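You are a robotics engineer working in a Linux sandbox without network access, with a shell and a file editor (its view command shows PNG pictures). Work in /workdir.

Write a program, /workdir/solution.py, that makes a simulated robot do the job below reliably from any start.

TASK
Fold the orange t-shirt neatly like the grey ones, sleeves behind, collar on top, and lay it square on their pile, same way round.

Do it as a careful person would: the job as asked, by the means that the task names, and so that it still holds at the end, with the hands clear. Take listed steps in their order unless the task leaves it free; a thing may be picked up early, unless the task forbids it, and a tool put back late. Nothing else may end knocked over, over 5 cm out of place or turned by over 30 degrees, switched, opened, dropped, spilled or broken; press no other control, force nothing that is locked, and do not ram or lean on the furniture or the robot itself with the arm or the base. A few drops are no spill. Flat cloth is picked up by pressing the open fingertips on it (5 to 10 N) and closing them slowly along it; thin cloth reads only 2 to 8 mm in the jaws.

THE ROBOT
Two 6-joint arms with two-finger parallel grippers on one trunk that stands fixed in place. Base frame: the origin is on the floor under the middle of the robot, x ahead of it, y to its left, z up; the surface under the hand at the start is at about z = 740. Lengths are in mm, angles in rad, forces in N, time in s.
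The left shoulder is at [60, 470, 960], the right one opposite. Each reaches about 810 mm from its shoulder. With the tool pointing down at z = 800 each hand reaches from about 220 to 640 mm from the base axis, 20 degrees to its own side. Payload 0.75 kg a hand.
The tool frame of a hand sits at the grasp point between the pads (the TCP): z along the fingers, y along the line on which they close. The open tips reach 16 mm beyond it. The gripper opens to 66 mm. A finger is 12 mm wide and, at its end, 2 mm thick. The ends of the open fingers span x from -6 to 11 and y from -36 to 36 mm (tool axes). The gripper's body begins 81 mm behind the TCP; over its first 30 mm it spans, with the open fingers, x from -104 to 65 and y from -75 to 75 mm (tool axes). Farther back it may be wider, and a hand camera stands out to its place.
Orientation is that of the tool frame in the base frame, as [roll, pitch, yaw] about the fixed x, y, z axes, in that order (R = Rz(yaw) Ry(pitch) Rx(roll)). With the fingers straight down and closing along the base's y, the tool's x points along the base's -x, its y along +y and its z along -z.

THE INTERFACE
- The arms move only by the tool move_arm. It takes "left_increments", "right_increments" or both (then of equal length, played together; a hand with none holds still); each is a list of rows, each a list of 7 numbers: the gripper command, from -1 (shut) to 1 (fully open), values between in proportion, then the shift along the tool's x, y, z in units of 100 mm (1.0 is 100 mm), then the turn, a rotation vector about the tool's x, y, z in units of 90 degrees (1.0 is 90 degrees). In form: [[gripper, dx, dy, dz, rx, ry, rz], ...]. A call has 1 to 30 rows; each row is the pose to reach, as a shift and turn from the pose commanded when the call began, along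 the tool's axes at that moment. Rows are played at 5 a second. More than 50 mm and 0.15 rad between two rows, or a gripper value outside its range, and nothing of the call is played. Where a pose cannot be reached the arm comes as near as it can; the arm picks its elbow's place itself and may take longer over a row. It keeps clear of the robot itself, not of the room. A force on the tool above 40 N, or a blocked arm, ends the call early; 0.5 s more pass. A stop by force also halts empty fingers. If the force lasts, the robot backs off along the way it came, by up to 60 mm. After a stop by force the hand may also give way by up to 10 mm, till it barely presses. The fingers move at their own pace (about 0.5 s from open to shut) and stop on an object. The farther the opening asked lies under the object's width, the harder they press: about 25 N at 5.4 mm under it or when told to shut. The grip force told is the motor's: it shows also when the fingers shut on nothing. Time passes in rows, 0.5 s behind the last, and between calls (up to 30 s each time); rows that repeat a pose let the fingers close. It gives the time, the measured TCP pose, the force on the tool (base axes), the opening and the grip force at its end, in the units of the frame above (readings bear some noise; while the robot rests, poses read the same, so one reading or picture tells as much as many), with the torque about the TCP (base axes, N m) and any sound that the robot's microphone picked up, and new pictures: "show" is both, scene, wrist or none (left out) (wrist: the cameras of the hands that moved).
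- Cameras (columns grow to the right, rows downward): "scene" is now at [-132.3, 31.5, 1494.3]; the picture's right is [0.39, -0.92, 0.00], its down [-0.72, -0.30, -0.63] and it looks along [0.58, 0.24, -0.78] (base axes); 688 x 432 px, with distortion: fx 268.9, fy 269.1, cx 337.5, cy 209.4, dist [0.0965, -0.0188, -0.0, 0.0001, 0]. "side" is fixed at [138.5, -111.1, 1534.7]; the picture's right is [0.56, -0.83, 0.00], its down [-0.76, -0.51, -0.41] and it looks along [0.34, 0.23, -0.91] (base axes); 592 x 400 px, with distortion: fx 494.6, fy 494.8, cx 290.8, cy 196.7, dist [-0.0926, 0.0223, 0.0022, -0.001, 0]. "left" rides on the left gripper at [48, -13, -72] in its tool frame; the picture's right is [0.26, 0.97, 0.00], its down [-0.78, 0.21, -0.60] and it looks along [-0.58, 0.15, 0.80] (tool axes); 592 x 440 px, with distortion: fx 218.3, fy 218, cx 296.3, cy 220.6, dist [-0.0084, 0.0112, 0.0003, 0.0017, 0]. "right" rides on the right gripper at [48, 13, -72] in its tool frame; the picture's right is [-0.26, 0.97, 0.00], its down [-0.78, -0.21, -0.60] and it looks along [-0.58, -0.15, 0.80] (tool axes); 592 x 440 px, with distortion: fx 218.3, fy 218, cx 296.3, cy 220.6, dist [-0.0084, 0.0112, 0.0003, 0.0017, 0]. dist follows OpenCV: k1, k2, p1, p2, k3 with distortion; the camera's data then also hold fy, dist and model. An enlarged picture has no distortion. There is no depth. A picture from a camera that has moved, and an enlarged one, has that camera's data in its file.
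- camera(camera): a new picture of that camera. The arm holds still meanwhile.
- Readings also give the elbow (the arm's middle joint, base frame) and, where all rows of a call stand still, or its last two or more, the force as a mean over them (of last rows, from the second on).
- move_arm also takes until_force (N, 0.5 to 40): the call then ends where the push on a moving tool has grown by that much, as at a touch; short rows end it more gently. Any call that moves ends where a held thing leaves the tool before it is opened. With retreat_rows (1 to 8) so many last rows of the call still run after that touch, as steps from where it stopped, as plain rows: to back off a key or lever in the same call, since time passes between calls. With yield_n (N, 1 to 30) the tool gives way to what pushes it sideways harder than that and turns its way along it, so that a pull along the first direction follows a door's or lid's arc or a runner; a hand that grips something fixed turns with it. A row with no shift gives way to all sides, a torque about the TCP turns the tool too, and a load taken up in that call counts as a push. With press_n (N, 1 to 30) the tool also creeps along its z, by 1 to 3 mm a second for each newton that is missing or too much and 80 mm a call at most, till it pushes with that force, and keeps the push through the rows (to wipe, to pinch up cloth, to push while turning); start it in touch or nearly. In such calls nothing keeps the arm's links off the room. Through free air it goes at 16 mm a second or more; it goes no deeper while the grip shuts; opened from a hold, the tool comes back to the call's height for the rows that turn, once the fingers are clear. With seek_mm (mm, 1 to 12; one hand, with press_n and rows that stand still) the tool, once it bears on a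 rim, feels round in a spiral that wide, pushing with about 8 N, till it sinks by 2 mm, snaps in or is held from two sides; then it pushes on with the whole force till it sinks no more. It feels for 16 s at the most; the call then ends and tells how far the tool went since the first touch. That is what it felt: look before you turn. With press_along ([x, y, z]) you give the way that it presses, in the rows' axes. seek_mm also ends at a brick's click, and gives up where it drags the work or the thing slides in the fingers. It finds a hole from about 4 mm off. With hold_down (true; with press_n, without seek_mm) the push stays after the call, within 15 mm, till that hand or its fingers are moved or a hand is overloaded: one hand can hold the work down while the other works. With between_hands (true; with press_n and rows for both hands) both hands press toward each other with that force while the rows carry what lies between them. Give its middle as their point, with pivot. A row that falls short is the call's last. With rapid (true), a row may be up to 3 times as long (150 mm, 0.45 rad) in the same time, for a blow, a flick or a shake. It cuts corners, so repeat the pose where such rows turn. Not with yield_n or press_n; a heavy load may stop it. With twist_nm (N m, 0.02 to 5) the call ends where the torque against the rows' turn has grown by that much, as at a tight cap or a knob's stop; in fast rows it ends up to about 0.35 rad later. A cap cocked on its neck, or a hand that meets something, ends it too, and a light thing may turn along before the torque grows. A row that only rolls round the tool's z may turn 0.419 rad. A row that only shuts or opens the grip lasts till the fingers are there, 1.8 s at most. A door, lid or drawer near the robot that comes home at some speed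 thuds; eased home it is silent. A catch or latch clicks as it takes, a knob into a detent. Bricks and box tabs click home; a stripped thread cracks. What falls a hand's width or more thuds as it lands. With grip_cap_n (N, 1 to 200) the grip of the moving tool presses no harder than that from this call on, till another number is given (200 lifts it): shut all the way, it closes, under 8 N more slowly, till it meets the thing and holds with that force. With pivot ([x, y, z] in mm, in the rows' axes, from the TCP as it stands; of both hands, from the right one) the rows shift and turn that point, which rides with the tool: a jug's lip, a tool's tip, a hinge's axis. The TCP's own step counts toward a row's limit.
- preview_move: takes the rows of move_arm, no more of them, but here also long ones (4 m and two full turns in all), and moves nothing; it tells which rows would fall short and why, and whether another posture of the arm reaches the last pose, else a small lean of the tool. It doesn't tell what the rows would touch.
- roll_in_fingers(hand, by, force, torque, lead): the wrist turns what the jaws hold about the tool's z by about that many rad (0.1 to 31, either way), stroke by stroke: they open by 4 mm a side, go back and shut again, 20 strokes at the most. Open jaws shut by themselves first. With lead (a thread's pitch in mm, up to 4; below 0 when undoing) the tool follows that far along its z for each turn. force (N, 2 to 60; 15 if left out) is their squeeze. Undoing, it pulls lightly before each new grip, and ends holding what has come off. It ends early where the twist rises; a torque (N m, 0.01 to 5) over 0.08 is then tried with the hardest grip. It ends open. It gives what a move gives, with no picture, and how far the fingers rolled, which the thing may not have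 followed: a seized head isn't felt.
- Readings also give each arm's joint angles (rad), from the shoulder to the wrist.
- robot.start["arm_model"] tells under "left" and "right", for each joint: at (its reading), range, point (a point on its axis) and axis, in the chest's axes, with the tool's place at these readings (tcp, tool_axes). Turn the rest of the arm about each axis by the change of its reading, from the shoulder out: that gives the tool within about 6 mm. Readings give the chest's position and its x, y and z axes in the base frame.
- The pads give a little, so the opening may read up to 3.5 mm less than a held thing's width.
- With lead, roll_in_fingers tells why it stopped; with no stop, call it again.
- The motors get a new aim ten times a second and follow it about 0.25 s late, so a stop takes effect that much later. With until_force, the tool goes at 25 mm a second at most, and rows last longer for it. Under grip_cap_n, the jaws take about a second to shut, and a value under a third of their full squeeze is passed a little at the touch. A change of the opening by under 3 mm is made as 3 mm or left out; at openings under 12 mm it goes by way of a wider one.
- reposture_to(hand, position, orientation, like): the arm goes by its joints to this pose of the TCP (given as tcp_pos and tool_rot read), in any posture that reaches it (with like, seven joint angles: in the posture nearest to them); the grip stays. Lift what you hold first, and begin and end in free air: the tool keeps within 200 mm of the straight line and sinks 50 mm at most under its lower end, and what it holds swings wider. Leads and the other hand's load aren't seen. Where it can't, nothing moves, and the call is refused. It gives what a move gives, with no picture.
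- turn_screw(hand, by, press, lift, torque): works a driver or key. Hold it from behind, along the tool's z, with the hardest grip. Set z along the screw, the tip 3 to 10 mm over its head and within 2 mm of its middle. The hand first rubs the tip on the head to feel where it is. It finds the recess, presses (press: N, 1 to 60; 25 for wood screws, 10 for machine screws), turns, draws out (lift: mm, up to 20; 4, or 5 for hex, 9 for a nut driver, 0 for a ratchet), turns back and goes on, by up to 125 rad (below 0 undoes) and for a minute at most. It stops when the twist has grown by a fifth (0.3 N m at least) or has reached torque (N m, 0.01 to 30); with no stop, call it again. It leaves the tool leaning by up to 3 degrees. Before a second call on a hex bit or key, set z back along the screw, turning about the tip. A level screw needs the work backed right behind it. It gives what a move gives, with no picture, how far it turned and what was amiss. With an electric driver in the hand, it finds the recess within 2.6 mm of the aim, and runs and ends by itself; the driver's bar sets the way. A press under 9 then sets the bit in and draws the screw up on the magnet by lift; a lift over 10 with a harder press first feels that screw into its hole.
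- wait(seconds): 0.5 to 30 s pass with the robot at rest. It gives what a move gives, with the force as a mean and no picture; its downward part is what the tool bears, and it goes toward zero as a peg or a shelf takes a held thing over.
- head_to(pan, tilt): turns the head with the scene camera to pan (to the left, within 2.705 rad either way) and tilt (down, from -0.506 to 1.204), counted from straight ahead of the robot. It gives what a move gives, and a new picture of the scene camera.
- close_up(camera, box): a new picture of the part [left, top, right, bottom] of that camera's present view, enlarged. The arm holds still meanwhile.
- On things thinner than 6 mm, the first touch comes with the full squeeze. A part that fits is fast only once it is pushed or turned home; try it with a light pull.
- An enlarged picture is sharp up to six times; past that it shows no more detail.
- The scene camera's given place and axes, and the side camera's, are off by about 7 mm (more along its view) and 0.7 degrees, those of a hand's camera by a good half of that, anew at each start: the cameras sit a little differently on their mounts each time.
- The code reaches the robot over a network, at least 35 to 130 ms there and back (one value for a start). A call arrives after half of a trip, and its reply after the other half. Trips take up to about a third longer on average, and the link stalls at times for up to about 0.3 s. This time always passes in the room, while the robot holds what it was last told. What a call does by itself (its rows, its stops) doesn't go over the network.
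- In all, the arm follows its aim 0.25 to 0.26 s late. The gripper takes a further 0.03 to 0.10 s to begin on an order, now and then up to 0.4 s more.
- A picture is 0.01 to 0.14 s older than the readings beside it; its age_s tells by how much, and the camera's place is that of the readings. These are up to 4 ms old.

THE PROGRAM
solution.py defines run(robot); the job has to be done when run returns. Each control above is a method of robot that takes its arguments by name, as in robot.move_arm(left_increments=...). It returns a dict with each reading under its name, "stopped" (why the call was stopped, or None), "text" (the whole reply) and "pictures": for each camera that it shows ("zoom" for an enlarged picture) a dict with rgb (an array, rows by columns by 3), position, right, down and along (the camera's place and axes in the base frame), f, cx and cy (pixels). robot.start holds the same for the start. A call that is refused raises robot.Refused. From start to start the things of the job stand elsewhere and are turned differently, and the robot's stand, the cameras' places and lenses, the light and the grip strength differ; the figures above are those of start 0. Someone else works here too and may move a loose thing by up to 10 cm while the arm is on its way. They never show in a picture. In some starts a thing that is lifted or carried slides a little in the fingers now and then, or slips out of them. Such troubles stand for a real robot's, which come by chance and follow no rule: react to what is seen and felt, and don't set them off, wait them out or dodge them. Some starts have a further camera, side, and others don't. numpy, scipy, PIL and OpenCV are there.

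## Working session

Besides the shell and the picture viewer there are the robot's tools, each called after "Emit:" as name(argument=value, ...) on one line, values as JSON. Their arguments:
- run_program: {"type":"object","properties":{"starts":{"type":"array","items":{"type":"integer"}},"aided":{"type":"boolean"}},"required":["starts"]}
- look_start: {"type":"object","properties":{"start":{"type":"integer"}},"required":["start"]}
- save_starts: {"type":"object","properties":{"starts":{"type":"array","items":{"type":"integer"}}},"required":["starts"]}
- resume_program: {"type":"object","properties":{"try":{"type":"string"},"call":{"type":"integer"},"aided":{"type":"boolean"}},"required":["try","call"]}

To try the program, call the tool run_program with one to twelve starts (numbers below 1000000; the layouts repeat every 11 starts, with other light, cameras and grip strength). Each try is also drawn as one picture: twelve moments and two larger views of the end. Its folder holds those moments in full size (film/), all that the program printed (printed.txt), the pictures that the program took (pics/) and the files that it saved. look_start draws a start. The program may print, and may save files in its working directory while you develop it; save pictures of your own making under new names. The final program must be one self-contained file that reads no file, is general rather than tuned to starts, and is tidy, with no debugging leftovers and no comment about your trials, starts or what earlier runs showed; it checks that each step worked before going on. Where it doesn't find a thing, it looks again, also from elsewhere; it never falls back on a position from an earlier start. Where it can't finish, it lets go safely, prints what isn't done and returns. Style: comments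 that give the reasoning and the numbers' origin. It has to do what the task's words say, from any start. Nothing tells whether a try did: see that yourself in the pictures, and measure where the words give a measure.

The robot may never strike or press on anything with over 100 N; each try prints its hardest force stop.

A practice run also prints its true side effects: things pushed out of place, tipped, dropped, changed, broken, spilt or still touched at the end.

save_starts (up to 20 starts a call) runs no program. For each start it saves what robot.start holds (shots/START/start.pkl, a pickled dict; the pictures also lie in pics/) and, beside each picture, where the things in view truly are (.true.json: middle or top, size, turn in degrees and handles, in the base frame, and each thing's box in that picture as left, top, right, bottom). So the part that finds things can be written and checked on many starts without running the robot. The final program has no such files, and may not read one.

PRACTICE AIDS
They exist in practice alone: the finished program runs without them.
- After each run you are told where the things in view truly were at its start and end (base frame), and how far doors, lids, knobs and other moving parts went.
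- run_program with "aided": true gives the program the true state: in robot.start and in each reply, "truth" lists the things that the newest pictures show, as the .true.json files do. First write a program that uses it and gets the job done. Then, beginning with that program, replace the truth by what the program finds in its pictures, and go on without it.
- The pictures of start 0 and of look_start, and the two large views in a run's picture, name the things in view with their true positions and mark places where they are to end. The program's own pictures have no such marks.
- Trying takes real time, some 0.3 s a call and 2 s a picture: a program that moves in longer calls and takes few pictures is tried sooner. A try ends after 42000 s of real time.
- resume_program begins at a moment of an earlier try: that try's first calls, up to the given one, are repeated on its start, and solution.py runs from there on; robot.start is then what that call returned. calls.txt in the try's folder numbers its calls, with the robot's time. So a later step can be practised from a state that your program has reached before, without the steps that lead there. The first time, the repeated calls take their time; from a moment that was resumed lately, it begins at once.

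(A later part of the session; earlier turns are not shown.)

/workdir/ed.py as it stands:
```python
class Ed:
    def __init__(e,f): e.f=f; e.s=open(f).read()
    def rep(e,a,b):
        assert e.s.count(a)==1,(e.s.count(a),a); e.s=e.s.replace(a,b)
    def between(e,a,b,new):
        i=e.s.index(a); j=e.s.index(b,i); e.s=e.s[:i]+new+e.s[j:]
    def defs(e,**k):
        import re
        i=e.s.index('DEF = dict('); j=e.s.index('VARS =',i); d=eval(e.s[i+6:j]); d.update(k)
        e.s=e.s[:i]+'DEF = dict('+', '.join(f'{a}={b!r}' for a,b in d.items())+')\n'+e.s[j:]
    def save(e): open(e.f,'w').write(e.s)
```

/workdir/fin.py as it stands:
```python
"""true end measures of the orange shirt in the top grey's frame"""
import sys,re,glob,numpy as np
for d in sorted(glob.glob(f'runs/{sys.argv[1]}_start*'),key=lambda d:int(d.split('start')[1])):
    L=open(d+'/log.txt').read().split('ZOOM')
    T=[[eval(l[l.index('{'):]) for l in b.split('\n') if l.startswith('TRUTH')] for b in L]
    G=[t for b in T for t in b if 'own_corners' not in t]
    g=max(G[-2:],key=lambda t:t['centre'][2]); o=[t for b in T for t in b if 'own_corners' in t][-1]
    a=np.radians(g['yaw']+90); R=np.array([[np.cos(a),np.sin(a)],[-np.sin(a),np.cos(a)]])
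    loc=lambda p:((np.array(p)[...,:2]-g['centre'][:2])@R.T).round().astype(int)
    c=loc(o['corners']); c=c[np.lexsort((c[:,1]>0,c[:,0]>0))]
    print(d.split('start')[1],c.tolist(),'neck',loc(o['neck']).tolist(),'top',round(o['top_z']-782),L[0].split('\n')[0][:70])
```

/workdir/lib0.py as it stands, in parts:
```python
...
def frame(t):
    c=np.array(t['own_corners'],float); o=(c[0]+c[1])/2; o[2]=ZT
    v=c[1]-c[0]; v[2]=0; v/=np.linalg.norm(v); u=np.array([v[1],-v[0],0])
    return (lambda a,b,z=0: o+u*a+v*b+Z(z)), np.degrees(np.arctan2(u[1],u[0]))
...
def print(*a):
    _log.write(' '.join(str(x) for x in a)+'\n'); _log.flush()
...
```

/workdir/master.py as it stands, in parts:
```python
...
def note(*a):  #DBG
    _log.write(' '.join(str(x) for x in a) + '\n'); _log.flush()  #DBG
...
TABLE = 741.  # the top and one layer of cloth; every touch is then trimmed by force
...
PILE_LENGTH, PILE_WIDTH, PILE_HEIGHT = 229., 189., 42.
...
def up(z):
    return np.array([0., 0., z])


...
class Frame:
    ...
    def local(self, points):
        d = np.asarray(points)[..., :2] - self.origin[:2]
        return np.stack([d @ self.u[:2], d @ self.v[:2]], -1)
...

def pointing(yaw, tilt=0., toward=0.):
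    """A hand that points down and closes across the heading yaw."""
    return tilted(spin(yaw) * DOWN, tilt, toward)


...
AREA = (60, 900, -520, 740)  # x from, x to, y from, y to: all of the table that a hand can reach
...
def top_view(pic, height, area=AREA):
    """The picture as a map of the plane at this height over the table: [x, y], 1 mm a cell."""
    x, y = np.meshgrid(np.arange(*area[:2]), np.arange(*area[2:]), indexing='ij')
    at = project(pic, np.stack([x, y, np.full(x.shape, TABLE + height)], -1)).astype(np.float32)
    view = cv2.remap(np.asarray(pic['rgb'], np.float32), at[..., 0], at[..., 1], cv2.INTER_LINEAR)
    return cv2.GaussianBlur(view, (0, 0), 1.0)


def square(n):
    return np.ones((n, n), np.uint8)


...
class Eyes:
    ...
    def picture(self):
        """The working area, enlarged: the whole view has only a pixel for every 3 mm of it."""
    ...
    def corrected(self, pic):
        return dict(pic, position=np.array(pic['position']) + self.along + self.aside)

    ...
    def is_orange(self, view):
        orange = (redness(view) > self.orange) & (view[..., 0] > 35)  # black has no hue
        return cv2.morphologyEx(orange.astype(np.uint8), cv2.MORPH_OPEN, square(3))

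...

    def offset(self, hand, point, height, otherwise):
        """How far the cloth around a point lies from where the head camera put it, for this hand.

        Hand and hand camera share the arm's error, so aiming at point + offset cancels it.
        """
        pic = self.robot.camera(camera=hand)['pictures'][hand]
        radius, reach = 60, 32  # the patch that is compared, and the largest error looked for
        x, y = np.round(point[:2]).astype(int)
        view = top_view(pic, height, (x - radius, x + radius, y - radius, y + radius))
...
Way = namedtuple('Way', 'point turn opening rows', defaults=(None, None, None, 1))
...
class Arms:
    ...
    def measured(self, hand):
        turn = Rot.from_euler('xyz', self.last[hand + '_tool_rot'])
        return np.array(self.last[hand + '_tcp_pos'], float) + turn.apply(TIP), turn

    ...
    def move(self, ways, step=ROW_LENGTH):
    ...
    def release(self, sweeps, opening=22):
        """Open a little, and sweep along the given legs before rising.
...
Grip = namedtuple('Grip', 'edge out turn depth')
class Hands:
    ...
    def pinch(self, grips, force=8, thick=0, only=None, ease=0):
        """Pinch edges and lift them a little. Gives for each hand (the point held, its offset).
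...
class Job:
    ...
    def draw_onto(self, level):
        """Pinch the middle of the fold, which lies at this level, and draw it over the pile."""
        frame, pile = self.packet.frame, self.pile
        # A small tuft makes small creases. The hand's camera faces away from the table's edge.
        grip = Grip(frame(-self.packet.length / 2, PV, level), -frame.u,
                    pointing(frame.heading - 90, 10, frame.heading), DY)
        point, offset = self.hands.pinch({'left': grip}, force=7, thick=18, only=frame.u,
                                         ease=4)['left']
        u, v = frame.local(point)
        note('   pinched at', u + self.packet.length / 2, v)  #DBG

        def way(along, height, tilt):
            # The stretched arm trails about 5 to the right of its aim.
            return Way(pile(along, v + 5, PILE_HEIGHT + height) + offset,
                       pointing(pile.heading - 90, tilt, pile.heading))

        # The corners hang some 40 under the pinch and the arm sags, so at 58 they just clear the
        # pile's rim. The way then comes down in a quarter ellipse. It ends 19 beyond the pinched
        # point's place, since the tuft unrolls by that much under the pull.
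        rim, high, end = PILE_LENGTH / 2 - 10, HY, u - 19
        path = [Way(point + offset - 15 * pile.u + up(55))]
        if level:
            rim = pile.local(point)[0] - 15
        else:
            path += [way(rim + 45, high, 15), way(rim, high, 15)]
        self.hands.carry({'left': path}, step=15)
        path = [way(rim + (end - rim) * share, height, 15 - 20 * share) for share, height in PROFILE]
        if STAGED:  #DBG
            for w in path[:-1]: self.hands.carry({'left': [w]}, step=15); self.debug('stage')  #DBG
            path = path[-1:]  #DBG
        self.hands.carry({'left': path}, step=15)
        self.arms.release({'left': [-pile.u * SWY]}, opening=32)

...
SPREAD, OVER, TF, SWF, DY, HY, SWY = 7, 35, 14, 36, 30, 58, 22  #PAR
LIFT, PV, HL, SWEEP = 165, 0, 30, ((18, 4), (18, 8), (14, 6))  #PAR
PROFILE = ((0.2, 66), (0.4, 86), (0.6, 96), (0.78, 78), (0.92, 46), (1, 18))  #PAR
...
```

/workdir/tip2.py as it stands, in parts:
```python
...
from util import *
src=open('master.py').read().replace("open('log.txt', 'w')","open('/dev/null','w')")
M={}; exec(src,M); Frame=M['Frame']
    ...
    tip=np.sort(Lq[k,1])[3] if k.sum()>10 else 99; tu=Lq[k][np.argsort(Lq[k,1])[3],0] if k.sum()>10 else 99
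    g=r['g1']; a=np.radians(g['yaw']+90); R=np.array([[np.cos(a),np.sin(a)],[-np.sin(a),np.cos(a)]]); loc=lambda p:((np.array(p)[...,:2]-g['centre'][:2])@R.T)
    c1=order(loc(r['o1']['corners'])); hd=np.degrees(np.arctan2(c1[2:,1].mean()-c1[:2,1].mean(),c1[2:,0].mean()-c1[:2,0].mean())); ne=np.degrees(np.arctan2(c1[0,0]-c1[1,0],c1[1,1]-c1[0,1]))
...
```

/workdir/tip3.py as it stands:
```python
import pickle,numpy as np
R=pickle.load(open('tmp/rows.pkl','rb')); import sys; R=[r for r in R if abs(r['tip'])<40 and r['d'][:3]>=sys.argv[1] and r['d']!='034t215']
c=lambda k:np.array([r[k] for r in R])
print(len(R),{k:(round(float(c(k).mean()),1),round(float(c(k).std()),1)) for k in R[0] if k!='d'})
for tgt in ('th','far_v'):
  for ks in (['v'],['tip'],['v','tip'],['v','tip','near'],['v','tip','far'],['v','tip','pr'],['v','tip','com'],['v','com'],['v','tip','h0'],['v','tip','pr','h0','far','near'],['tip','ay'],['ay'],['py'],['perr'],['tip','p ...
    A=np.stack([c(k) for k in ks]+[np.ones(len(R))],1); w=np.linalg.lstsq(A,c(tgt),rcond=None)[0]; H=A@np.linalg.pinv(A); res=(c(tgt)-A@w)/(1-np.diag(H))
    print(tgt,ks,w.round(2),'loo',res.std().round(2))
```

```bash
cd /workdir; awk '/^INTERRUPTED/{f=1} f' runs/045_start228/log.txt | grep -v TRUTH | sed -n '6,34p' | cut -c1-150; echo; grep -B9 -A14 MISSED runs/045_start227/log.txt | grep -v TRUTH | cut -c1-150; grep -c MISSED runs/0{19,20,22,32,34}_*/log.txt | grep -v ':0'
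```

```text
park       t=99.4 l p=[327.5 537.  996.6] e=[-2.5 -3.  -3.4] tilt=1 F=[-4.5 -1.1 -2.4] w=66.0 ff=0.1
park       t=99.4 r p=[ 332.  -437.9  998.4] e=[ 2.   2.1 -1.6] tilt=1 F=[5.4 0.5 1. ] w=66.0 ff=0.0
aside [6.5 4.  0. ]
ZOOM
across 345.79585528638864
shirt F(294,13,7.1) 0.778021978021978 out 256.923291193388
hover      t=104.2 l p=[ 336.7 -128.5  764.4] e=[1.2 1.6 1.7] tilt=25 F=[-3.6  7.6  1.9] w=51.0 ff=0.2
hover      t=104.2 r p=[ 661.5 -189.1  764.7] e=[0.5 1.4 2.4] tilt=23 F=[-5.2 -2.7  3.3] w=51.0 ff=0.3
ZOOM
   changed 0
   offset left -8 3 0.987 12355
   offset right 1 2 0.982 12536
touch      t=106.3 l p=[ 329.8 -128.8  766.7] e=[ 3.1 -0.9  5. ] tilt=26 F=[ 1.1 -1.6  2.4] w=51.0 ff=0.0
press      t=107.9 l p=[ 329.3 -128.   743.8] e=[2.5 0.  4.1] tilt=26 F=[-3.7  9.2  4.5] w=51.0 ff=0.3
press      t=107.9 r p=[ 665.5 -187.   748.3] e=[3.8 2.4 9.4] tilt=24 F=[-3.5 -1.9  6.1] w=51.0 ff=0.0
trim       t=109.1 l p=[ 329.8 -128.7  743.9] e=[ 3.1 -0.7  6.7] tilt=26 F=[-4.6 11.2  8. ] w=51.0 ff=0.1
   offset left -7 2 0.977 10873
   miss left [-1.3  0.7  0. ]
   offset right 3 2 0.975 11110
   miss right [-1.5 -1.5  0. ]
pinch      t=112.3 l p=[ 345.2 -104.   753.6] e=[ -1.    3.  -17.6] tilt=25 F=[ 4.  -9.  -3.8] w=4.0 ff=6.5
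pinch      t=112.3 r p=[ 646.3 -165.5  755. ] e=[ -3.1  -1.3 -17.9] tilt=22 F=[13.3  6.9 -5.1] w=2.8 ff=2.9
fold_side  t=114.7 l p=[ 308.9 -181.   758.3] e=[ 2.9  2.4 -0.7] tilt=32 F=[-5.  11.6  3. ] w=4.0 ff=6.9
fold_side  t=114.7 r p=[ 589.2 -300.4  744.7] e=[ -3.9   3.5 -14.3] tilt=1 F=[12.2  4.6 -4.3] w=2.8 ff=2.6
fold_side  t=118.0 l p=[ 315.2 -103.6  762.8] e=[ 0.8 -0.8 -2.2] tilt=45 F=[ 2.7 -2.3 -1.7] w=4.0 ff=5.8
fold_side  t=118.0 r p=[618.2 -55.5 763.8] e=[-1.1 -1.  -0.2] tilt=36 F=[-9.5 -6.4  3. ] w=2.5 ff=2.8
release    t=121.2 l p=[308.  -41.1 896.8] e=[ 0.7 -1.  -8.7] tilt=44 F=[ 2.9 -6.6 -3.5] w=22.0 ff=0.0
release    t=121.2 r p=[570.4 -32.  896.1] e=[  1.3   0.4 -14.8] tilt=36 F=[10.4  7.7 -0.7] w=21.5 ff=0.2
park       t=124.8 l p=[326.7 537.  995.9] e=[-3.3 -3.  -4.1] tilt=1 F=[-3.6 -0.5 -2.5] w=65.5 ff=0.0

press      t=27.9 r p=[310.7 119.3 742.1] e=[1.6 1.2 4.6] tilt=25 F=[-3.3 -8.   5.1] w=51.0 ff=0.5
trim       t=29.1 r p=[311.1 119.9 742. ] e=[2.  1.7 6.5] tilt=25 F=[-3.3 -8.6  6.4] w=51.0 ff=0.1
trim       t=30.2 l p=[651.1 214.9 748. ] e=[ 6.1 -3.  11.7] tilt=15 F=[ 5.1 -1.9 10.3] w=48.8 ff=0.0
   offset left 15 -14 0.989 8630
   miss left [-6.2  1.   0. ]
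   offset right 5 -24 0.994 9029
   miss right [ 0.1 -1.2  0. ]
pinch      t=33.3 l p=[633.6 193.4 755.2] e=[ -2.6   2.1 -15. ] tilt=13 F=[11.3 -6.3 -2.7] w=0.5 ff=0.1
pinch      t=33.3 r p=[330.5  99.  755.5] e=[ -0.7  -1.1 -13.9] tilt=24 F=[ 5.  10.  -4.9] w=2.8 ff=6.9
MISSED ['left']
pinch      t=34.2 l p=[636.  191.9 754.2] e=[-0.1  0.6 -2.1] tilt=14 F=[ 8.1 -4.1 -0.1] w=0.5 ff=0.0
release    t=37.0 l p=[625.2 217.9 898.1] e=[ -1.2   2.1 -17. ] tilt=13 F=[ 1.  -0.1 -3.9] w=30.5 ff=0.0
hover      t=38.7 l p=[630.5 224.7 766.7] e=[ 1.6 -2.4  6. ] tilt=12 F=[ 2.4 -0.2  1.8] w=55.5 ff=0.1
   offset left 13 -2 0.977 11736
touch      t=40.4 l p=[642.6 225.  761.9] e=[ 1.6 -1.5  4.7] tilt=12 F=[0.1 0.4 1.5] w=55.5 ff=0.0
press      t=41.9 l p=[644.8 223.8 747.6] e=[ 3.8 -2.6 12.5] tilt=13 F=[-7.7  3.2  9.3] w=55.5 ff=0.0
   offset left 14 -3 0.973 9072
   miss left [-1.9  0.2  0. ]
pinch      t=45.0 l p=[629.  198.9 753.2] e=[ -2.2   1.8 -16. ] tilt=11 F=[13.2 -7.8 -4.2] w=1.8 ff=33.2
fold_side  t=46.9 r p=[296.6 180.4 758.2] e=[ 4.  -1.1 -0.8] tilt=30 F=[ -4.3 -12.    1.7] w=2.8 ff=6.5
fold_side  t=46.9 l p=[587.8 300.7 747. ] e=[ -1.9  -1.5 -12. ] tilt=1 F=[ 7.8 -3.2 -4.2] w=1.8 ff=33.0
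fold_side  t=50.0 r p=[304.   83.7 769.2] e=[0.9 2.7 4.2] tilt=45 F=[0.3 1.5 0.9] w=2.8 ff=6.4
fold_side  t=50.0 l p=[612.4  78.7 758.1] e=[-1.1  2.4  0.1] tilt=30 F=[-8.6  6.6  3.4] w=1.8 ff=32.8
release    t=53.4 r p=[296.7  20.2 897.6] e=[ 0.7  1.8 -7.9] tilt=45 F=[ 3.6  5.1 -2.6] w=21.8 ff=0.0
runs/019_start161/log.txt:1
```

```bash
cd /workdir && sed -i "s/('th','far_v')/('th','far_v','near_v')/" tip3.py && for b in 019 022; do python3 tip3.py $b | grep -E "\['tip'\]|\['tip', 'tu'\]|\['v', 'com'\]|\['tip', 'h0'\]"; done
```

```text
th ['tip'] [ 0.4  -0.11] loo 3.84
th ['v', 'com'] [-0.35 -0.43 -0.89] loo 3.98
th ['tip', 'tu'] [ 0.38 -0.11  0.96] loo 3.92
th ['tip', 'h0'] [ 0.47  0.49 -0.34] loo 3.64
far_v ['tip'] [ 0.97 -0.76] loo 9.05
far_v ['v', 'com'] [ 0.93 -1.07  0.37] loo 9.39
far_v ['tip', 'tu'] [ 0.95 -0.13  0.51] loo 9.19
far_v ['tip', 'h0'] [ 1.02  0.38 -0.94] loo 9.1
near_v ['tip'] [-0.46 -0.36] loo 6.87
near_v ['v', 'com'] [1.2  0.52 1.95] loo 6.74
near_v ['tip', 'tu'] [-0.42  0.28 -3.02] loo 6.64
near_v ['tip', 'h0'] [-0.55 -0.64 -0.05] loo 6.88
th ['tip'] [ 0.38 -0.49] loo 3.61
th ['v', 'com'] [-0.01 -0.49 -0.94] loo 3.27
th ['tip', 'tu'] [ 0.44 -0.25  1.5 ] loo 3.33
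th ['tip', 'h0'] [ 0.39  0.09 -0.49] loo 3.67
far_v ['tip'] [ 0.99 -0.68] loo 10.42
far_v ['v', 'com'] [ 1.49 -1.18  0.59] loo 9.97
far_v ['tip', 'tu'] [ 1.04 -0.24  1.24] loo 10.54
far_v ['tip', 'h0'] [ 0.91 -0.92 -0.63] loo 10.49
near_v ['tip'] [-0.3  -0.26] loo 6.09
near_v ['v', 'com'] [1.04 0.51 1.92] loo 5.36
near_v ['tip', 'tu'] [-0.4   0.43 -3.73] loo 5.6
near_v ['tip', 'h0'] [-0.34 -0.46 -0.23] loo 6.17
```

```bash
cd /workdir && python3 - <<'E'
from ed import Ed
e=Ed('master.py')
e.rep('''    def offset(self, hand, point, height, otherwise):''','''    def astray(self, tip, box):
        """How far left of its reading the head camera sees a fingertip above the folded shirt.

        Against the plain band of cloth between the fold and the print, 45 wide, the dark finger
        slants down to the right. So its rightmost point there is a corner of its tip.
        """
        pic = self.corrected(self.picture())
        view, cloth = top_view(pic, self.height), np.median(self.view[self.mask > 0][:, 0])
        finger = (self.is_orange(view) == 0) & (view[..., 0] < 0.45 * cloth)
        finger = cv2.morphologyEx(finger * cv2.erode(self.mask, square(5)), cv2.MORPH_OPEN,
                                  square(3))
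        hidden = np.argwhere(finger) + AREA[::2]
        hidden = hidden[box.frame.local(hidden)[:, 0] < 45 - box.length / 2]
        # Follow the lines of sight from the cloth back up to the height of the tip.
        camera = pic['position']
        share = (camera[2] - tip[2]) / (camera[2] - TABLE - self.height)
        left = (camera[:2] + (hidden - camera[:2]) * share - tip[:2]) @ box.frame.v[:2]
        left = np.sort(left[left > -25])
        note('   astray', left[3].round(1) if len(left) > 20 else None, len(left))  #DBG
        # The corner lies 2 beside the tip's middle, and the cameras are never 15 off.
        return np.clip(left[3] + TIPK, -15, 15) if len(left) > 20 else 0

    def offset(self, hand, point, height, otherwise):''')
e.between('''        frame, pile = self.packet.frame, self.pile
        # A small tuft''','''        # The corners hang some 40''','''        arms, frame, pile = self.arms, self.packet.frame, self.pile
        fold = frame(-self.packet.length / 2, 0, level)
        # The hand's camera faces away from the table's edge.
        turn = pointing(frame.heading - 90, 10, frame.heading)
        # Each millimetre beside the middle turns the trailing shirt by half a degree. The hand's
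        # camera sees only one end of the fold, so the head camera tells where the fingers stand.
        above, opening = fold + 14 * frame.u + up(52), 54
        arms.move({'left': [Way(above + up(70), turn, opening), Way(above, rows=3), Way()]})
        near_tip = arms.measured('left')[0] - opening / 2 * (frame.u + up(np.sin(np.radians(10))))
        astray = self.eyes.astray(near_tip, self.packet) * frame.v
        grip = Grip(fold - astray, -frame.u, turn, DY)  # a small tuft makes small creases
        point, offset = self.hands.pinch({'left': grip}, force=7, thick=18, only=frame.u,
                                         ease=4)['left']
        u, v = frame.local(point + astray)
        note('   pinched at', u + self.packet.length / 2, v)  #DBG

        def way(along, height, tilt):
            # The stretched arm trails about 5 to the right of its aim. The pile is nearer to head
            # and shoulder, so their errors of angle count only 0.6 as much there.
            return Way(pile(along, v + 5, PILE_HEIGHT + height) + offset - 0.6 * astray,
                       pointing(pile.heading - 90, tilt, pile.heading))

''')
e.rep("self.arms.release({'left': [-pile.u * SWY]}, opening=32)","arms.release({'left': [-pile.u * SWY]}, opening=32)")
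e.rep("LIFT, PV, HL, SWEEP = 165, 0, 30, ((18, 4), (18, 8), (14, 6))","LIFT, TIPK, HL, SWEEP = 165, 2, 30, ((18, 2), (18, 6))")
e.save()
s=open('tip2.py').read()
s=s.replace("    g=r['g1']","    e.picture=lambda:ph; M['note']=lambda *a:0; print(round(tip,1),round(float(e.astray(tipw,b))-2,1),end=' | ')\n    g=r['g1']")
open('tip4.py','w').write(s)
E
python3 tip4.py; python3 fake7.py master 194,198 2>&1 | tail -4; python3 - <<'E'
src=open('/workdir/master.py').read().replace("open('log.txt', 'w')","open('/dev/null','w')")
M={}; exec(src,M); t=M['pointing'](-90,10,0); print(t.apply([0,27,0]),t.apply([0,0,1]),t.apply([1,0,0]))
E
```

```text
-5.4 -6.4 | 5.9 5.9 | 10.6 10.6 | -16.7 -17.0 | 0.2 0.2 | -0.3 -0.3 | -4.4 -6.2 | 6.7 6.7 | 4.1 4.1 | -0.2 -0.2 | 4.8 4.8 | -17.2 -17.0 | 7.0 7.0 | 13.8 13.0 | 1.0 1.0 | 3.9 3.9 | -4.3 -4.3 | -5.6 -5.9 | 2.6 2.6 | -3.5 -3.5 | 4.8 4.8 | 7.8 7.8 | -4.1 -5.4 | 9.6 9.6 | 8.9 8.9 | -4.1 -4.3 | -0.2 -0.6 | -2.6 -3.5 | -4.4 -4.4 | 7.8 7.8 | 1.4 0.4 | 3.5 3.2 | 2.7 2.7 | -3.3 -3.3 | 8.6 7.7 | 8.5 7.5 | skip runs/031_start192
-3.2 -3.2 | -0.8 -0.8 | -0.9 -0.9 | 6.7 6.7 | 2.2 2.2 | -1.8 -2.7 | 5.2 5.2 | -6.6 -6.6 | 11.0 11.0 | 6.6 6.6 | 6.9 6.6 | 5.8 5.8 | -4.6 -4.6 | 7.7 7.6 | -0.8 -0.8 | -4.0 -4.0 | 5.2 5.2 | 7.5 7.5 | -1.4 -2.7 | -2.9 -2.9 | -6.1 -6.1 | -5.1 -5.1 | 8.8 8.8 | -1.4 -1.4 |   File "/workdir/master.py", line 380, in astray
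    view, cloth = top_view(pic, self.height), np.median(self.view[self.mask > 0][:, 0])
                                ^^^^^^^^^^^
AttributeError: 'Eyes' object has no attribute 'height'
[26.6  0.   4.7] [ 0.2  0.  -1. ] [-0.  1. -0.]
```

```bash
cd /workdir && grep -n "Eyes" fake7.py | head
```

```text
16:M.Eyes.free_edges=lambda s:s.outline; M.Eyes.find=find; M.Eyes.learn_colours=lambda s:None; M.Eyes.offset=lambda s,*a:np.zeros(3); M.Eyes.has_moved=M.Eyes.change=lambda *a:0
```

```bash
cd /workdir && sed -i '16s/$/; M.Eyes.astray=lambda *a:0/' fake7.py && python3 fake7.py master 194,198 2>&1 | tail -4; cp master.py solution.py
```

```text
Done. The folded shirt lies on the pile: 226 x 184 mm, turned by 2 degrees, within 8 mm of the edges of the pile, 0 mm sticking out.
194 186 ['   hem 448 123 sides [(47, np.float64(-0.0)), (47, np.float64(-0.0))] grasp 54']
Done. The folded shirt lies on the pile: 226 x 184 mm, turned by 2 degrees, within 8 mm of the edges of the pile, 0 mm sticking out.
198 185 ['   hem 448 123 sides [(47, np.float64(0.0)), (47, np.float64(0.0))] grasp 54']
```

Emit:
run_program(starts=[233,234,235,236,237,238,239,240,241,242,243,248], aided=true)

```text
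start 233: the program ran to its end; ended at 211 s after 121 calls; force stops 0; side effects: none; picture: runs/046_start233/film.png
truly, at the start (base frame, mm): orange t-shirt middle [445.0, -39.0, 742.0], its own corners (two of the hem, then the upper outer ends) [[223.0, -219.0, 742.0], [205.0, 114.0, 742.0], [546.0, 219.0, 743.0], [574.0, -285.0, 743.0]], the middle of its top edge [648.0, -28.0, 742.0], 100% lying open; folded grey t-shirt middle [362.0, 358.0, 771.0], turned -88.0 degrees; folded grey t-shirt middle [373.0, 363.0, 750.0], turned -90.0 degrees
truly, at the end (base frame, mm): orange t-shirt middle [346.0, 357.0, 794.0], its own corners (two of the hem, then the upper outer ends) [[433.0, 391.0, 797.0], [435.0, 325.0, 791.0], [380.0, 405.0, 804.0], [331.0, 404.0, 797.0]], the middle of its top edge [456.0, 340.0, 785.0], 28% lying open; folded grey t-shirt middle [362.0, 358.0, 771.0], turned -88.0 degrees; folded grey t-shirt middle [373.0, 363.0, 750.0], turned -90.0 degrees
Done. The folded shirt lies on the pile: 224 x 180 mm, turned by -5 degrees, within 20 mm of the edges of the pile, 4 mm sticking out.

start 234: the program ran to its end; ended at 198 s after 116 calls; force stops 0; side effects: none; picture: runs/046_start234/film.png
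truly, at the start (base frame, mm): orange t-shirt middle [428.0, 32.0, 742.0], its own corners (two of the hem, then the upper outer ends) [[190.0, -124.0, 742.0], [204.0, 208.0, 742.0], [554.0, 279.0, 743.0], [532.0, -225.0, 743.0]], the middle of its top edge [631.0, 23.0, 742.0], 100% lying open; folded grey t-shirt middle [332.0, 424.0, 771.0], turned -89.0 degrees; folded grey t-shirt middle [342.0, 427.0, 750.0], turned -92.0 degrees
truly, at the end (base frame, mm): orange t-shirt middle [322.0, 424.0, 793.0], its own corners (two of the hem, then the upper outer ends) [[417.0, 465.0, 791.0], [409.0, 408.0, 790.0], [368.0, 471.0, 791.0], [356.0, 397.0, 794.0]], the middle of its top edge [429.0, 420.0, 789.0], 27% lying open; folded grey t-shirt middle [332.0, 424.0, 771.0], turned -89.0 degrees; folded grey t-shirt middle [342.0, 427.0, 750.0], turned -92.0 degrees
Done. The folded shirt lies on the pile: 216 x 182 mm, turned by 2 degrees, within 14 mm of the edges of the pile, 6 mm sticking out.

start 235: the program ran to its end; ended at 203 s after 116 calls; force stops 0; side effects: none; picture: runs/046_start235/film.png
truly, at the start (base frame, mm): orange t-shirt middle [418.0, 38.0, 742.0], its own corners (two of the hem, then the upper outer ends) [[190.0, -133.0, 742.0], [183.0, 200.0, 742.0], [528.0, 293.0, 743.0], [538.0, -212.0, 743.0]], the middle of its top edge [621.0, 42.0, 742.0], 100% lying open; folded grey t-shirt middle [373.0, 429.0, 771.0], turned -87.0 degrees; folded grey t-shirt middle [384.0, 435.0, 750.0], turned -90.0 degrees
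truly, at the end (base frame, mm): orange t-shirt middle [360.0, 419.0, 794.0], its own corners (two of the hem, then the upper outer ends) [[449.0, 463.0, 790.0], [452.0, 411.0, 791.0], [334.0, 358.0, 792.0], [372.0, 399.0, 801.0]], the middle of its top edge [464.0, 419.0, 790.0], 26% lying open; folded grey t-shirt middle [373.0, 429.0, 771.0], turned -87.0 degrees; folded grey t-shirt middle [384.0, 435.0, 750.0], turned -90.0 degrees
Done. The folded shirt lies on the pile: 225 x 185 mm, turned by -1 degrees, within 15 mm of the edges of the pile, 2 mm sticking out.

start 236: the program ran to its end; ended at 196 s after 118 calls; force stops 0; side effects: none; picture: runs/046_start236/film.png
truly, at the start (base frame, mm): orange t-shirt middle [428.0, 31.0, 742.0], its own corners (two of the hem, then the upper outer ends) [[187.0, -121.0, 742.0], [208.0, 211.0, 742.0], [558.0, 275.0, 743.0], [527.0, -228.0, 743.0]], the middle of its top edge [631.0, 18.0, 742.0], 100% lying open; folded grey t-shirt middle [336.0, 409.0, 771.0], turned -91.0 degrees; folded grey t-shirt middle [346.0, 410.0, 750.0], turned -94.0 degrees
truly, at the end (base frame, mm): orange t-shirt middle [327.0, 416.0, 793.0], its own corners (two of the hem, then the upper outer ends) [[410.0, 458.0, 789.0], [412.0, 385.0, 794.0], [367.0, 443.0, 786.0], [345.0, 377.0, 794.0]], the middle of its top edge [433.0, 412.0, 783.0], 28% lying open; folded grey t-shirt middle [336.0, 409.0, 771.0], turned -91.0 degrees; folded grey t-shirt middle [346.0, 410.0, 750.0], turned -94.0 degrees
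Done. The folded shirt lies on the pile: 215 x 193 mm, turned by -3 degrees, within 16 mm of the edges of the pile, 3 mm sticking out.

start 237: the program ran to its end; ended at 216 s after 120 calls; force stops 0; side effects: none; picture: runs/046_start237/film.png
truly, at the start (base frame, mm): orange t-shirt middle [444.0, 75.0, 742.0], its own corners (two of the hem, then the upper outer ends) [[204.0, -80.0, 742.0], [221.0, 253.0, 742.0], [572.0, 321.0, 743.0], [546.0, -183.0, 743.0]], the middle of its top edge [647.0, 64.0, 742.0], 100% lying open; folded grey t-shirt middle [385.0, 475.0, 771.0], turned -89.0 degrees; folded grey t-shirt middle [395.0, 479.0, 750.0], turned -91.0 degrees
truly, at the end (base frame, mm): orange t-shirt middle [363.0, 465.0, 792.0], its own corners (two of the hem, then the upper outer ends) [[451.0, 491.0, 794.0], [441.0, 437.0, 789.0], [394.0, 505.0, 791.0], [394.0, 413.0, 795.0]], the middle of its top edge [469.0, 477.0, 783.0], 28% lying open; folded grey t-shirt middle [384.0, 475.0, 771.0], turned -89.0 degrees; folded grey t-shirt middle [395.0, 479.0, 750.0], turned -91.0 degrees
Done. The folded shirt lies on the pile: 223 x 192 mm, turned by -2 degrees, within 18 mm of the edges of the pile, 4 mm sticking out.

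start 238: the program ran to its end; ended at 204 s after 123 calls; force stops 0; side effects: none; picture: runs/046_start238/film.png
truly, at the start (base frame, mm): orange t-shirt middle [418.0, -24.0, 742.0], its own corners (two of the hem, then the upper outer ends) [[184.0, -187.0, 742.0], [189.0, 146.0, 742.0], [537.0, 227.0, 743.0], [529.0, -278.0, 743.0]], the middle of its top edge [621.0, -27.0, 742.0], 100% lying open; folded grey t-shirt middle [342.0, 379.0, 771.0], turned -87.0 degrees; folded grey t-shirt middle [352.0, 384.0, 750.0], turned -90.0 degrees
truly, at the end (base frame, mm): orange t-shirt middle [331.0, 380.0, 793.0], its own corners (two of the hem, then the upper outer ends) [[426.0, 419.0, 795.0], [403.0, 352.0, 789.0], [372.0, 402.0, 793.0], [356.0, 350.0, 790.0]], the middle of its top edge [440.0, 382.0, 783.0], 28% lying open; folded grey t-shirt middle [341.0, 379.0, 771.0], turned -87.0 degrees; folded grey t-shirt middle [352.0, 384.0, 750.0], turned -90.0 degrees
Done. The folded shirt lies on the pile: 220 x 193 mm, turned by -5 degrees, within 15 mm of the edges of the pile, 5 mm sticking out.

start 239: the program ran to its end; ended at 200 s after 121 calls; force stops 0; side effects: none; picture: runs/046_start239/film.png
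truly, at the start (base frame, mm): orange t-shirt middle [455.0, -37.0, 742.0], its own corners (two of the hem, then the upper outer ends) [[222.0, -202.0, 742.0], [225.0, 131.0, 742.0], [572.0, 214.0, 743.0], [568.0, -290.0, 743.0]], the middle of its top edge [658.0, -38.0, 742.0], 100% lying open; folded grey t-shirt middle [345.0, 372.0, 771.0], turned -86.0 degrees; folded grey t-shirt middle [357.0, 378.0, 750.0], turned -89.0 degrees
truly, at the end (base frame, mm): orange t-shirt middle [334.0, 368.0, 793.0], its own corners (two of the hem, then the upper outer ends) [[423.0, 407.0, 794.0], [420.0, 332.0, 791.0], [367.0, 414.0, 795.0], [342.0, 373.0, 789.0]], the middle of its top edge [442.0, 356.0, 784.0], 29% lying open; folded grey t-shirt middle [345.0, 372.0, 771.0], turned -86.0 degrees; folded grey t-shirt middle [357.0, 378.0, 750.0], turned -89.0 degrees
Done. The folded shirt lies on the pile: 220 x 200 mm, turned by -3 degrees, within 15 mm of the edges of the pile, 5 mm sticking out.

start 240: the program ran to its end; ended at 200 s after 120 calls; force stops 0; side effects: none; picture: runs/046_start240/film.png
truly, at the start (base frame, mm): orange t-shirt middle [486.0, 80.0, 742.0], its own corners (two of the hem, then the upper outer ends) [[262.0, -96.0, 742.0], [248.0, 236.0, 742.0], [590.0, 337.0, 743.0], [612.0, -167.0, 743.0]], the middle of its top edge [689.0, 89.0, 742.0], 100% lying open; folded grey t-shirt middle [361.0, 460.0, 771.0], turned -86.0 degrees; folded grey t-shirt middle [374.0, 466.0, 750.0], turned -89.0 degrees
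truly, at the end (base frame, mm): orange t-shirt middle [351.0, 454.0, 793.0], its own corners (two of the hem, then the upper outer ends) [[429.0, 476.0, 790.0], [431.0, 428.0, 794.0], [356.0, 489.0, 790.0], [375.0, 433.0, 802.0]], the middle of its top edge [457.0, 443.0, 783.0], 26% lying open; folded grey t-shirt middle [361.0, 460.0, 771.0], turned -86.0 degrees; folded grey t-shirt middle [374.0, 466.0, 750.0], turned -89.0 degrees
Done. The folded shirt lies on the pile: 219 x 181 mm, turned by -3 degrees, within 18 mm of the edges of the pile, 4 mm sticking out.

start 241: the program ran to its end; ended at 203 s after 117 calls; force stops 0; side effects: none; picture: runs/046_start241/film.png
truly, at the start (base frame, mm): orange t-shirt middle [440.0, -12.0, 742.0], its own corners (two of the hem, then the upper outer ends) [[205.0, -174.0, 742.0], [212.0, 159.0, 742.0], [560.0, 238.0, 743.0], [550.0, -267.0, 743.0]], the middle of its top edge [643.0, -16.0, 742.0], 100% lying open; folded grey t-shirt middle [335.0, 375.0, 771.0], turned -89.0 degrees; folded grey t-shirt middle [345.0, 379.0, 750.0], turned -91.0 degrees
truly, at the end (base frame, mm): orange t-shirt middle [313.0, 371.0, 793.0], its own corners (two of the hem, then the upper outer ends) [[410.0, 398.0, 791.0], [401.0, 342.0, 791.0], [328.0, 418.0, 794.0], [327.0, 322.0, 790.0]], the middle of its top edge [421.0, 363.0, 784.0], 25% lying open; folded grey t-shirt middle [335.0, 375.0, 771.0], turned -89.0 degrees; folded grey t-shirt middle [345.0, 379.0, 750.0], turned -91.0 degrees
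Not done: the folded shirt is on the pile, but not neatly: 223 x 170 mm, turned by -6 degrees, within 33 mm of the edges of the pile, 4 mm sticking out.

start 242: the program ran to its end; ended at 203 s after 118 calls; force stops 0; side effects: none; picture: runs/046_start242/film.png
truly, at the start (base frame, mm): orange t-shirt middle [443.0, 36.0, 742.0], its own corners (two of the hem, then the upper outer ends) [[205.0, -121.0, 742.0], [218.0, 211.0, 742.0], [568.0, 283.0, 743.0], [548.0, -221.0, 743.0]], the middle of its top edge [646.0, 28.0, 742.0], 100% lying open; folded grey t-shirt middle [369.0, 414.0, 771.0], turned -87.0 degrees; folded grey t-shirt middle [380.0, 419.0, 750.0], turned -90.0 degrees
truly, at the end (base frame, mm): orange t-shirt middle [345.0, 415.0, 794.0], its own corners (two of the hem, then the upper outer ends) [[417.0, 454.0, 798.0], [429.0, 395.0, 790.0], [359.0, 415.0, 787.0], [378.0, 373.0, 795.0]], the middle of its top edge [446.0, 436.0, 786.0], 27% lying open; folded grey t-shirt middle [369.0, 414.0, 771.0], turned -87.0 degrees; folded grey t-shirt middle [380.0, 419.0, 750.0], turned -90.0 degrees
Done. The folded shirt lies on the pile: 219 x 185 mm, turned by 2 degrees, within 22 mm of the edges of the pile, 8 mm sticking out.

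start 243: the program ran to its end; ended at 209 s after 120 calls; force stops 0; side effects: none; picture: runs/046_start243/film.png
truly, at the start (base frame, mm): orange t-shirt middle [436.0, 63.0, 742.0], its own corners (two of the hem, then the upper outer ends) [[223.0, -126.0, 742.0], [189.0, 205.0, 742.0], [525.0, 325.0, 743.0], [576.0, -177.0, 743.0]], the middle of its top edge [638.0, 83.0, 742.0], 100% lying open; folded grey t-shirt middle [364.0, 461.0, 771.0], turned -87.0 degrees; folded grey t-shirt middle [375.0, 467.0, 750.0], turned -90.0 degrees
truly, at the end (base frame, mm): orange t-shirt middle [350.0, 459.0, 793.0], its own corners (two of the hem, then the upper outer ends) [[429.0, 493.0, 790.0], [437.0, 421.0, 795.0], [393.0, 496.0, 787.0], [383.0, 416.0, 795.0]], the middle of its top edge [456.0, 450.0, 786.0], 28% lying open; folded grey t-shirt middle [364.0, 461.0, 771.0], turned -87.0 degrees; folded grey t-shirt middle [375.0, 467.0, 750.0], turned -90.0 degrees
Done. The folded shirt lies on the pile: 221 x 194 mm, turned by -3 degrees, within 13 mm of the edges of the pile, 5 mm sticking out.

start 248: the program ran to its end; ended at 206 s after 114 calls; force stops 0; side effects: none; picture: runs/046_start248/film.png
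truly, at the start (base frame, mm): orange t-shirt middle [444.0, 75.0, 742.0], its own corners (two of the hem, then the upper outer ends) [[204.0, -80.0, 742.0], [221.0, 253.0, 742.0], [572.0, 321.0, 743.0], [546.0, -183.0, 743.0]], the middle of its top edge [647.0, 64.0, 742.0], 100% lying open; folded grey t-shirt middle [385.0, 475.0, 771.0], turned -89.0 degrees; folded grey t-shirt middle [395.0, 479.0, 750.0], turned -91.0 degrees
truly, at the end (base frame, mm): orange t-shirt middle [372.0, 475.0, 793.0], its own corners (two of the hem, then the upper outer ends) [[453.0, 493.0, 795.0], [445.0, 443.0, 790.0], [414.0, 505.0, 789.0], [403.0, 427.0, 795.0]], the middle of its top edge [480.0, 472.0, 783.0], 28% lying open; folded grey t-shirt middle [385.0, 475.0, 771.0], turned -89.0 degrees; folded grey t-shirt middle [395.0, 479.0, 750.0], turned -91.0 degrees
Done. The folded shirt lies on the pile: 220 x 185 mm, turned by -6 degrees, within 20 mm of the edges of the pile, 4 mm sticking out.
```

```bash
cd /workdir && python3 fin.py 046 && python3 rot.py 046 | cut -c1-190 && grep -h astray runs/046*/log.txt | tr '\n' ';'; python3 m7.py 046 all 'final:-1:800' 150,140 4 tmp/a.png 1750; grep -E "MISSED|INTERRUPTED" runs/046*/log.txt; grep -c CUT runs/046*/log.txt | tr '\n' ' '
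```

```text
233 [[-121, -83], [-105, 92], [76, -103], [85, 90]] neck [93, -21] top 33 {}
234 [[-108, -83], [-110, 83], [88, -97], [87, 98]] neck [97, -6] top 37 {}
235 [[-109, -91], [-110, 78], [87, -103], [88, 85]] neck [90, -15] top 34 {}
236 [[-104, -81], [-101, 100], [90, -96], [95, 92]] neck [97, 5] top 37 {}
237 [[-119, -98], [-116, 87], [85, -94], [82, 85]] neck [85, 1] top 31 {}
238 [[-121, -77], [-91, 109], [86, -105], [97, 89]] neck [99, -2] top 34 {}
239 [[-115, -88], [-99, 99], [86, -105], [93, 82]] neck [96, -23] top 33 {}
240 [[-117, -80], [-105, 87], [89, -105], [96, 79]] neck [95, -24] top 31 {}
241 [[-128, -80], [-117, 74], [65, -102], [83, 79]] neck [86, -13] top 33 {}
242 [[-119, -87], [-122, 85], [70, -88], [73, 99]] neck [78, 18] top 35 {}
243 [[-123, -84], [-105, 98], [80, -102], [90, 86]] neck [91, -16] top 35 {}
248 [[-122, -75], [-102, 103], [85, -105], [98, 87]] neck [95, -5] top 32 {}
233 before: axis   3.5 edge   3.3 fit   3.7 near_v  -10 com_v   -1 pinch_v   -7 (v  -1, d  31) pile_err [0. 0.] | after: axis  -3.2 edge  -5.3 near_v    4 com_v   -0 near_u -113
234 before: axis  -1.1 edge   1.3 fit  -0.4 near_v    8 com_v    6 pinch_v    7 (v  -4, d  34) pile_err [-4. -2.] | after: axis   0.2 edge   0.4 near_v   -0 com_v    0 near_u -109
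235 before: axis   1.2 edge   2.5 fit   1.5 near_v  -12 com_v  -12 pinch_v  -19 (v  -3, d  30) pile_err [-10.  -7.] | after: axis  -0.7 edge   0.4 near_v   -7 com_v   -9 near_u -110
236 before: axis   0.4 edge   1.3 fit   0.3 near_v    1 com_v    0 pinch_v    4 (v  -2, d  31) pile_err [1. 4.] | after: axis  -3.6 edge  -0.9 near_v   10 com_v    7 near_u -102
237 before: axis   0.1 edge  -2.0 fit  -0.8 near_v    4 com_v   -4 pinch_v   -1 (v  -1, d  27) pile_err [-10.   0.] | after: axis   0.3 edge  -0.7 near_v   -5 com_v  -10 near_u -119
238 before: axis   0.1 edge  -3.6 fit   0.4 near_v   -8 com_v  -11 pinch_v  -18 (v  -4, d  29) pile_err [-2. -4.] | after: axis  -6.9 edge  -9.1 near_v   16 com_v    2 near_u -107
239 before: axis  -0.2 edge   0.4 fit   1.7 near_v   -7 com_v   -9 pinch_v   -9 (v  -3, d  29) pile_err [-3. -4.] | after: axis  -5.0 edge  -4.9 near_v    6 com_v   -3 near_u -107
240 before: axis  -1.3 edge  -0.4 fit  -1.5 near_v    2 com_v   -0 pinch_v    5 (v  -1, d  28) pile_err [-7. -2.] | after: axis  -4.7 edge  -4.0 near_v    3 com_v   -5 near_u -111
241 before: axis   2.6 edge   2.2 fit   0.5 near_v   -6 com_v    1 pinch_v  -10 (v  -2, d  30) pile_err [-6. -9.] | after: axis  -2.6 edge  -4.3 near_v   -3 com_v   -4 near_u -123
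242 before: axis   1.3 edge  -0.7 fit  -0.1 near_v   -6 com_v   -6 pinch_v    9 (v  -0, d  35) pile_err [-13.   3.] | after: axis   1.9 edge   1.0 near_v   -1 com_v    2 near_u -120
243 before: axis  -0.2 edge  -1.5 fit  -0.2 near_v   -6 com_v   -6 pinch_v   -2 (v  -1, d  31) pile_err [-1.  2.] | after: axis  -4.3 edge  -5.5 near_v    7 com_v   -1 near_u -114
248 before: axis  -0.3 edge  -2.5 fit  -1.5 near_v    1 com_v   -2 pinch_v    5 (v   0, d  30) pile_err [1. 2.] | after: axis  -6.3 edge  -6.5 near_v   14 com_v    0 near_u -112
   astray 2.5 73;   astray 4.0 584;   astray -3.6 312;   astray 8.0 251;   astray 4.9 1553;   astray 2.4 133;   astray 3.5 283;   astray 3.3 406;   astray -3.8 456;   astray 13.1 908;   astray 9.5 79;   astray 9.7 361;runs/046_start233/log.txt:0 runs/046_start234/log.txt:3 runs/046_start235/log.txt:0 runs/046_start236/log.txt:0 runs/046_start237/log.txt:3 runs/046_start238/log.txt:0 runs/046_start239/log.txt:3 runs/046_start240/log.txt:0 runs/046_start241/log.txt:0 runs/046_start242/log.txt:1 runs/046_start243/log.txt:0 runs/046_start248/log.txt:2 
```

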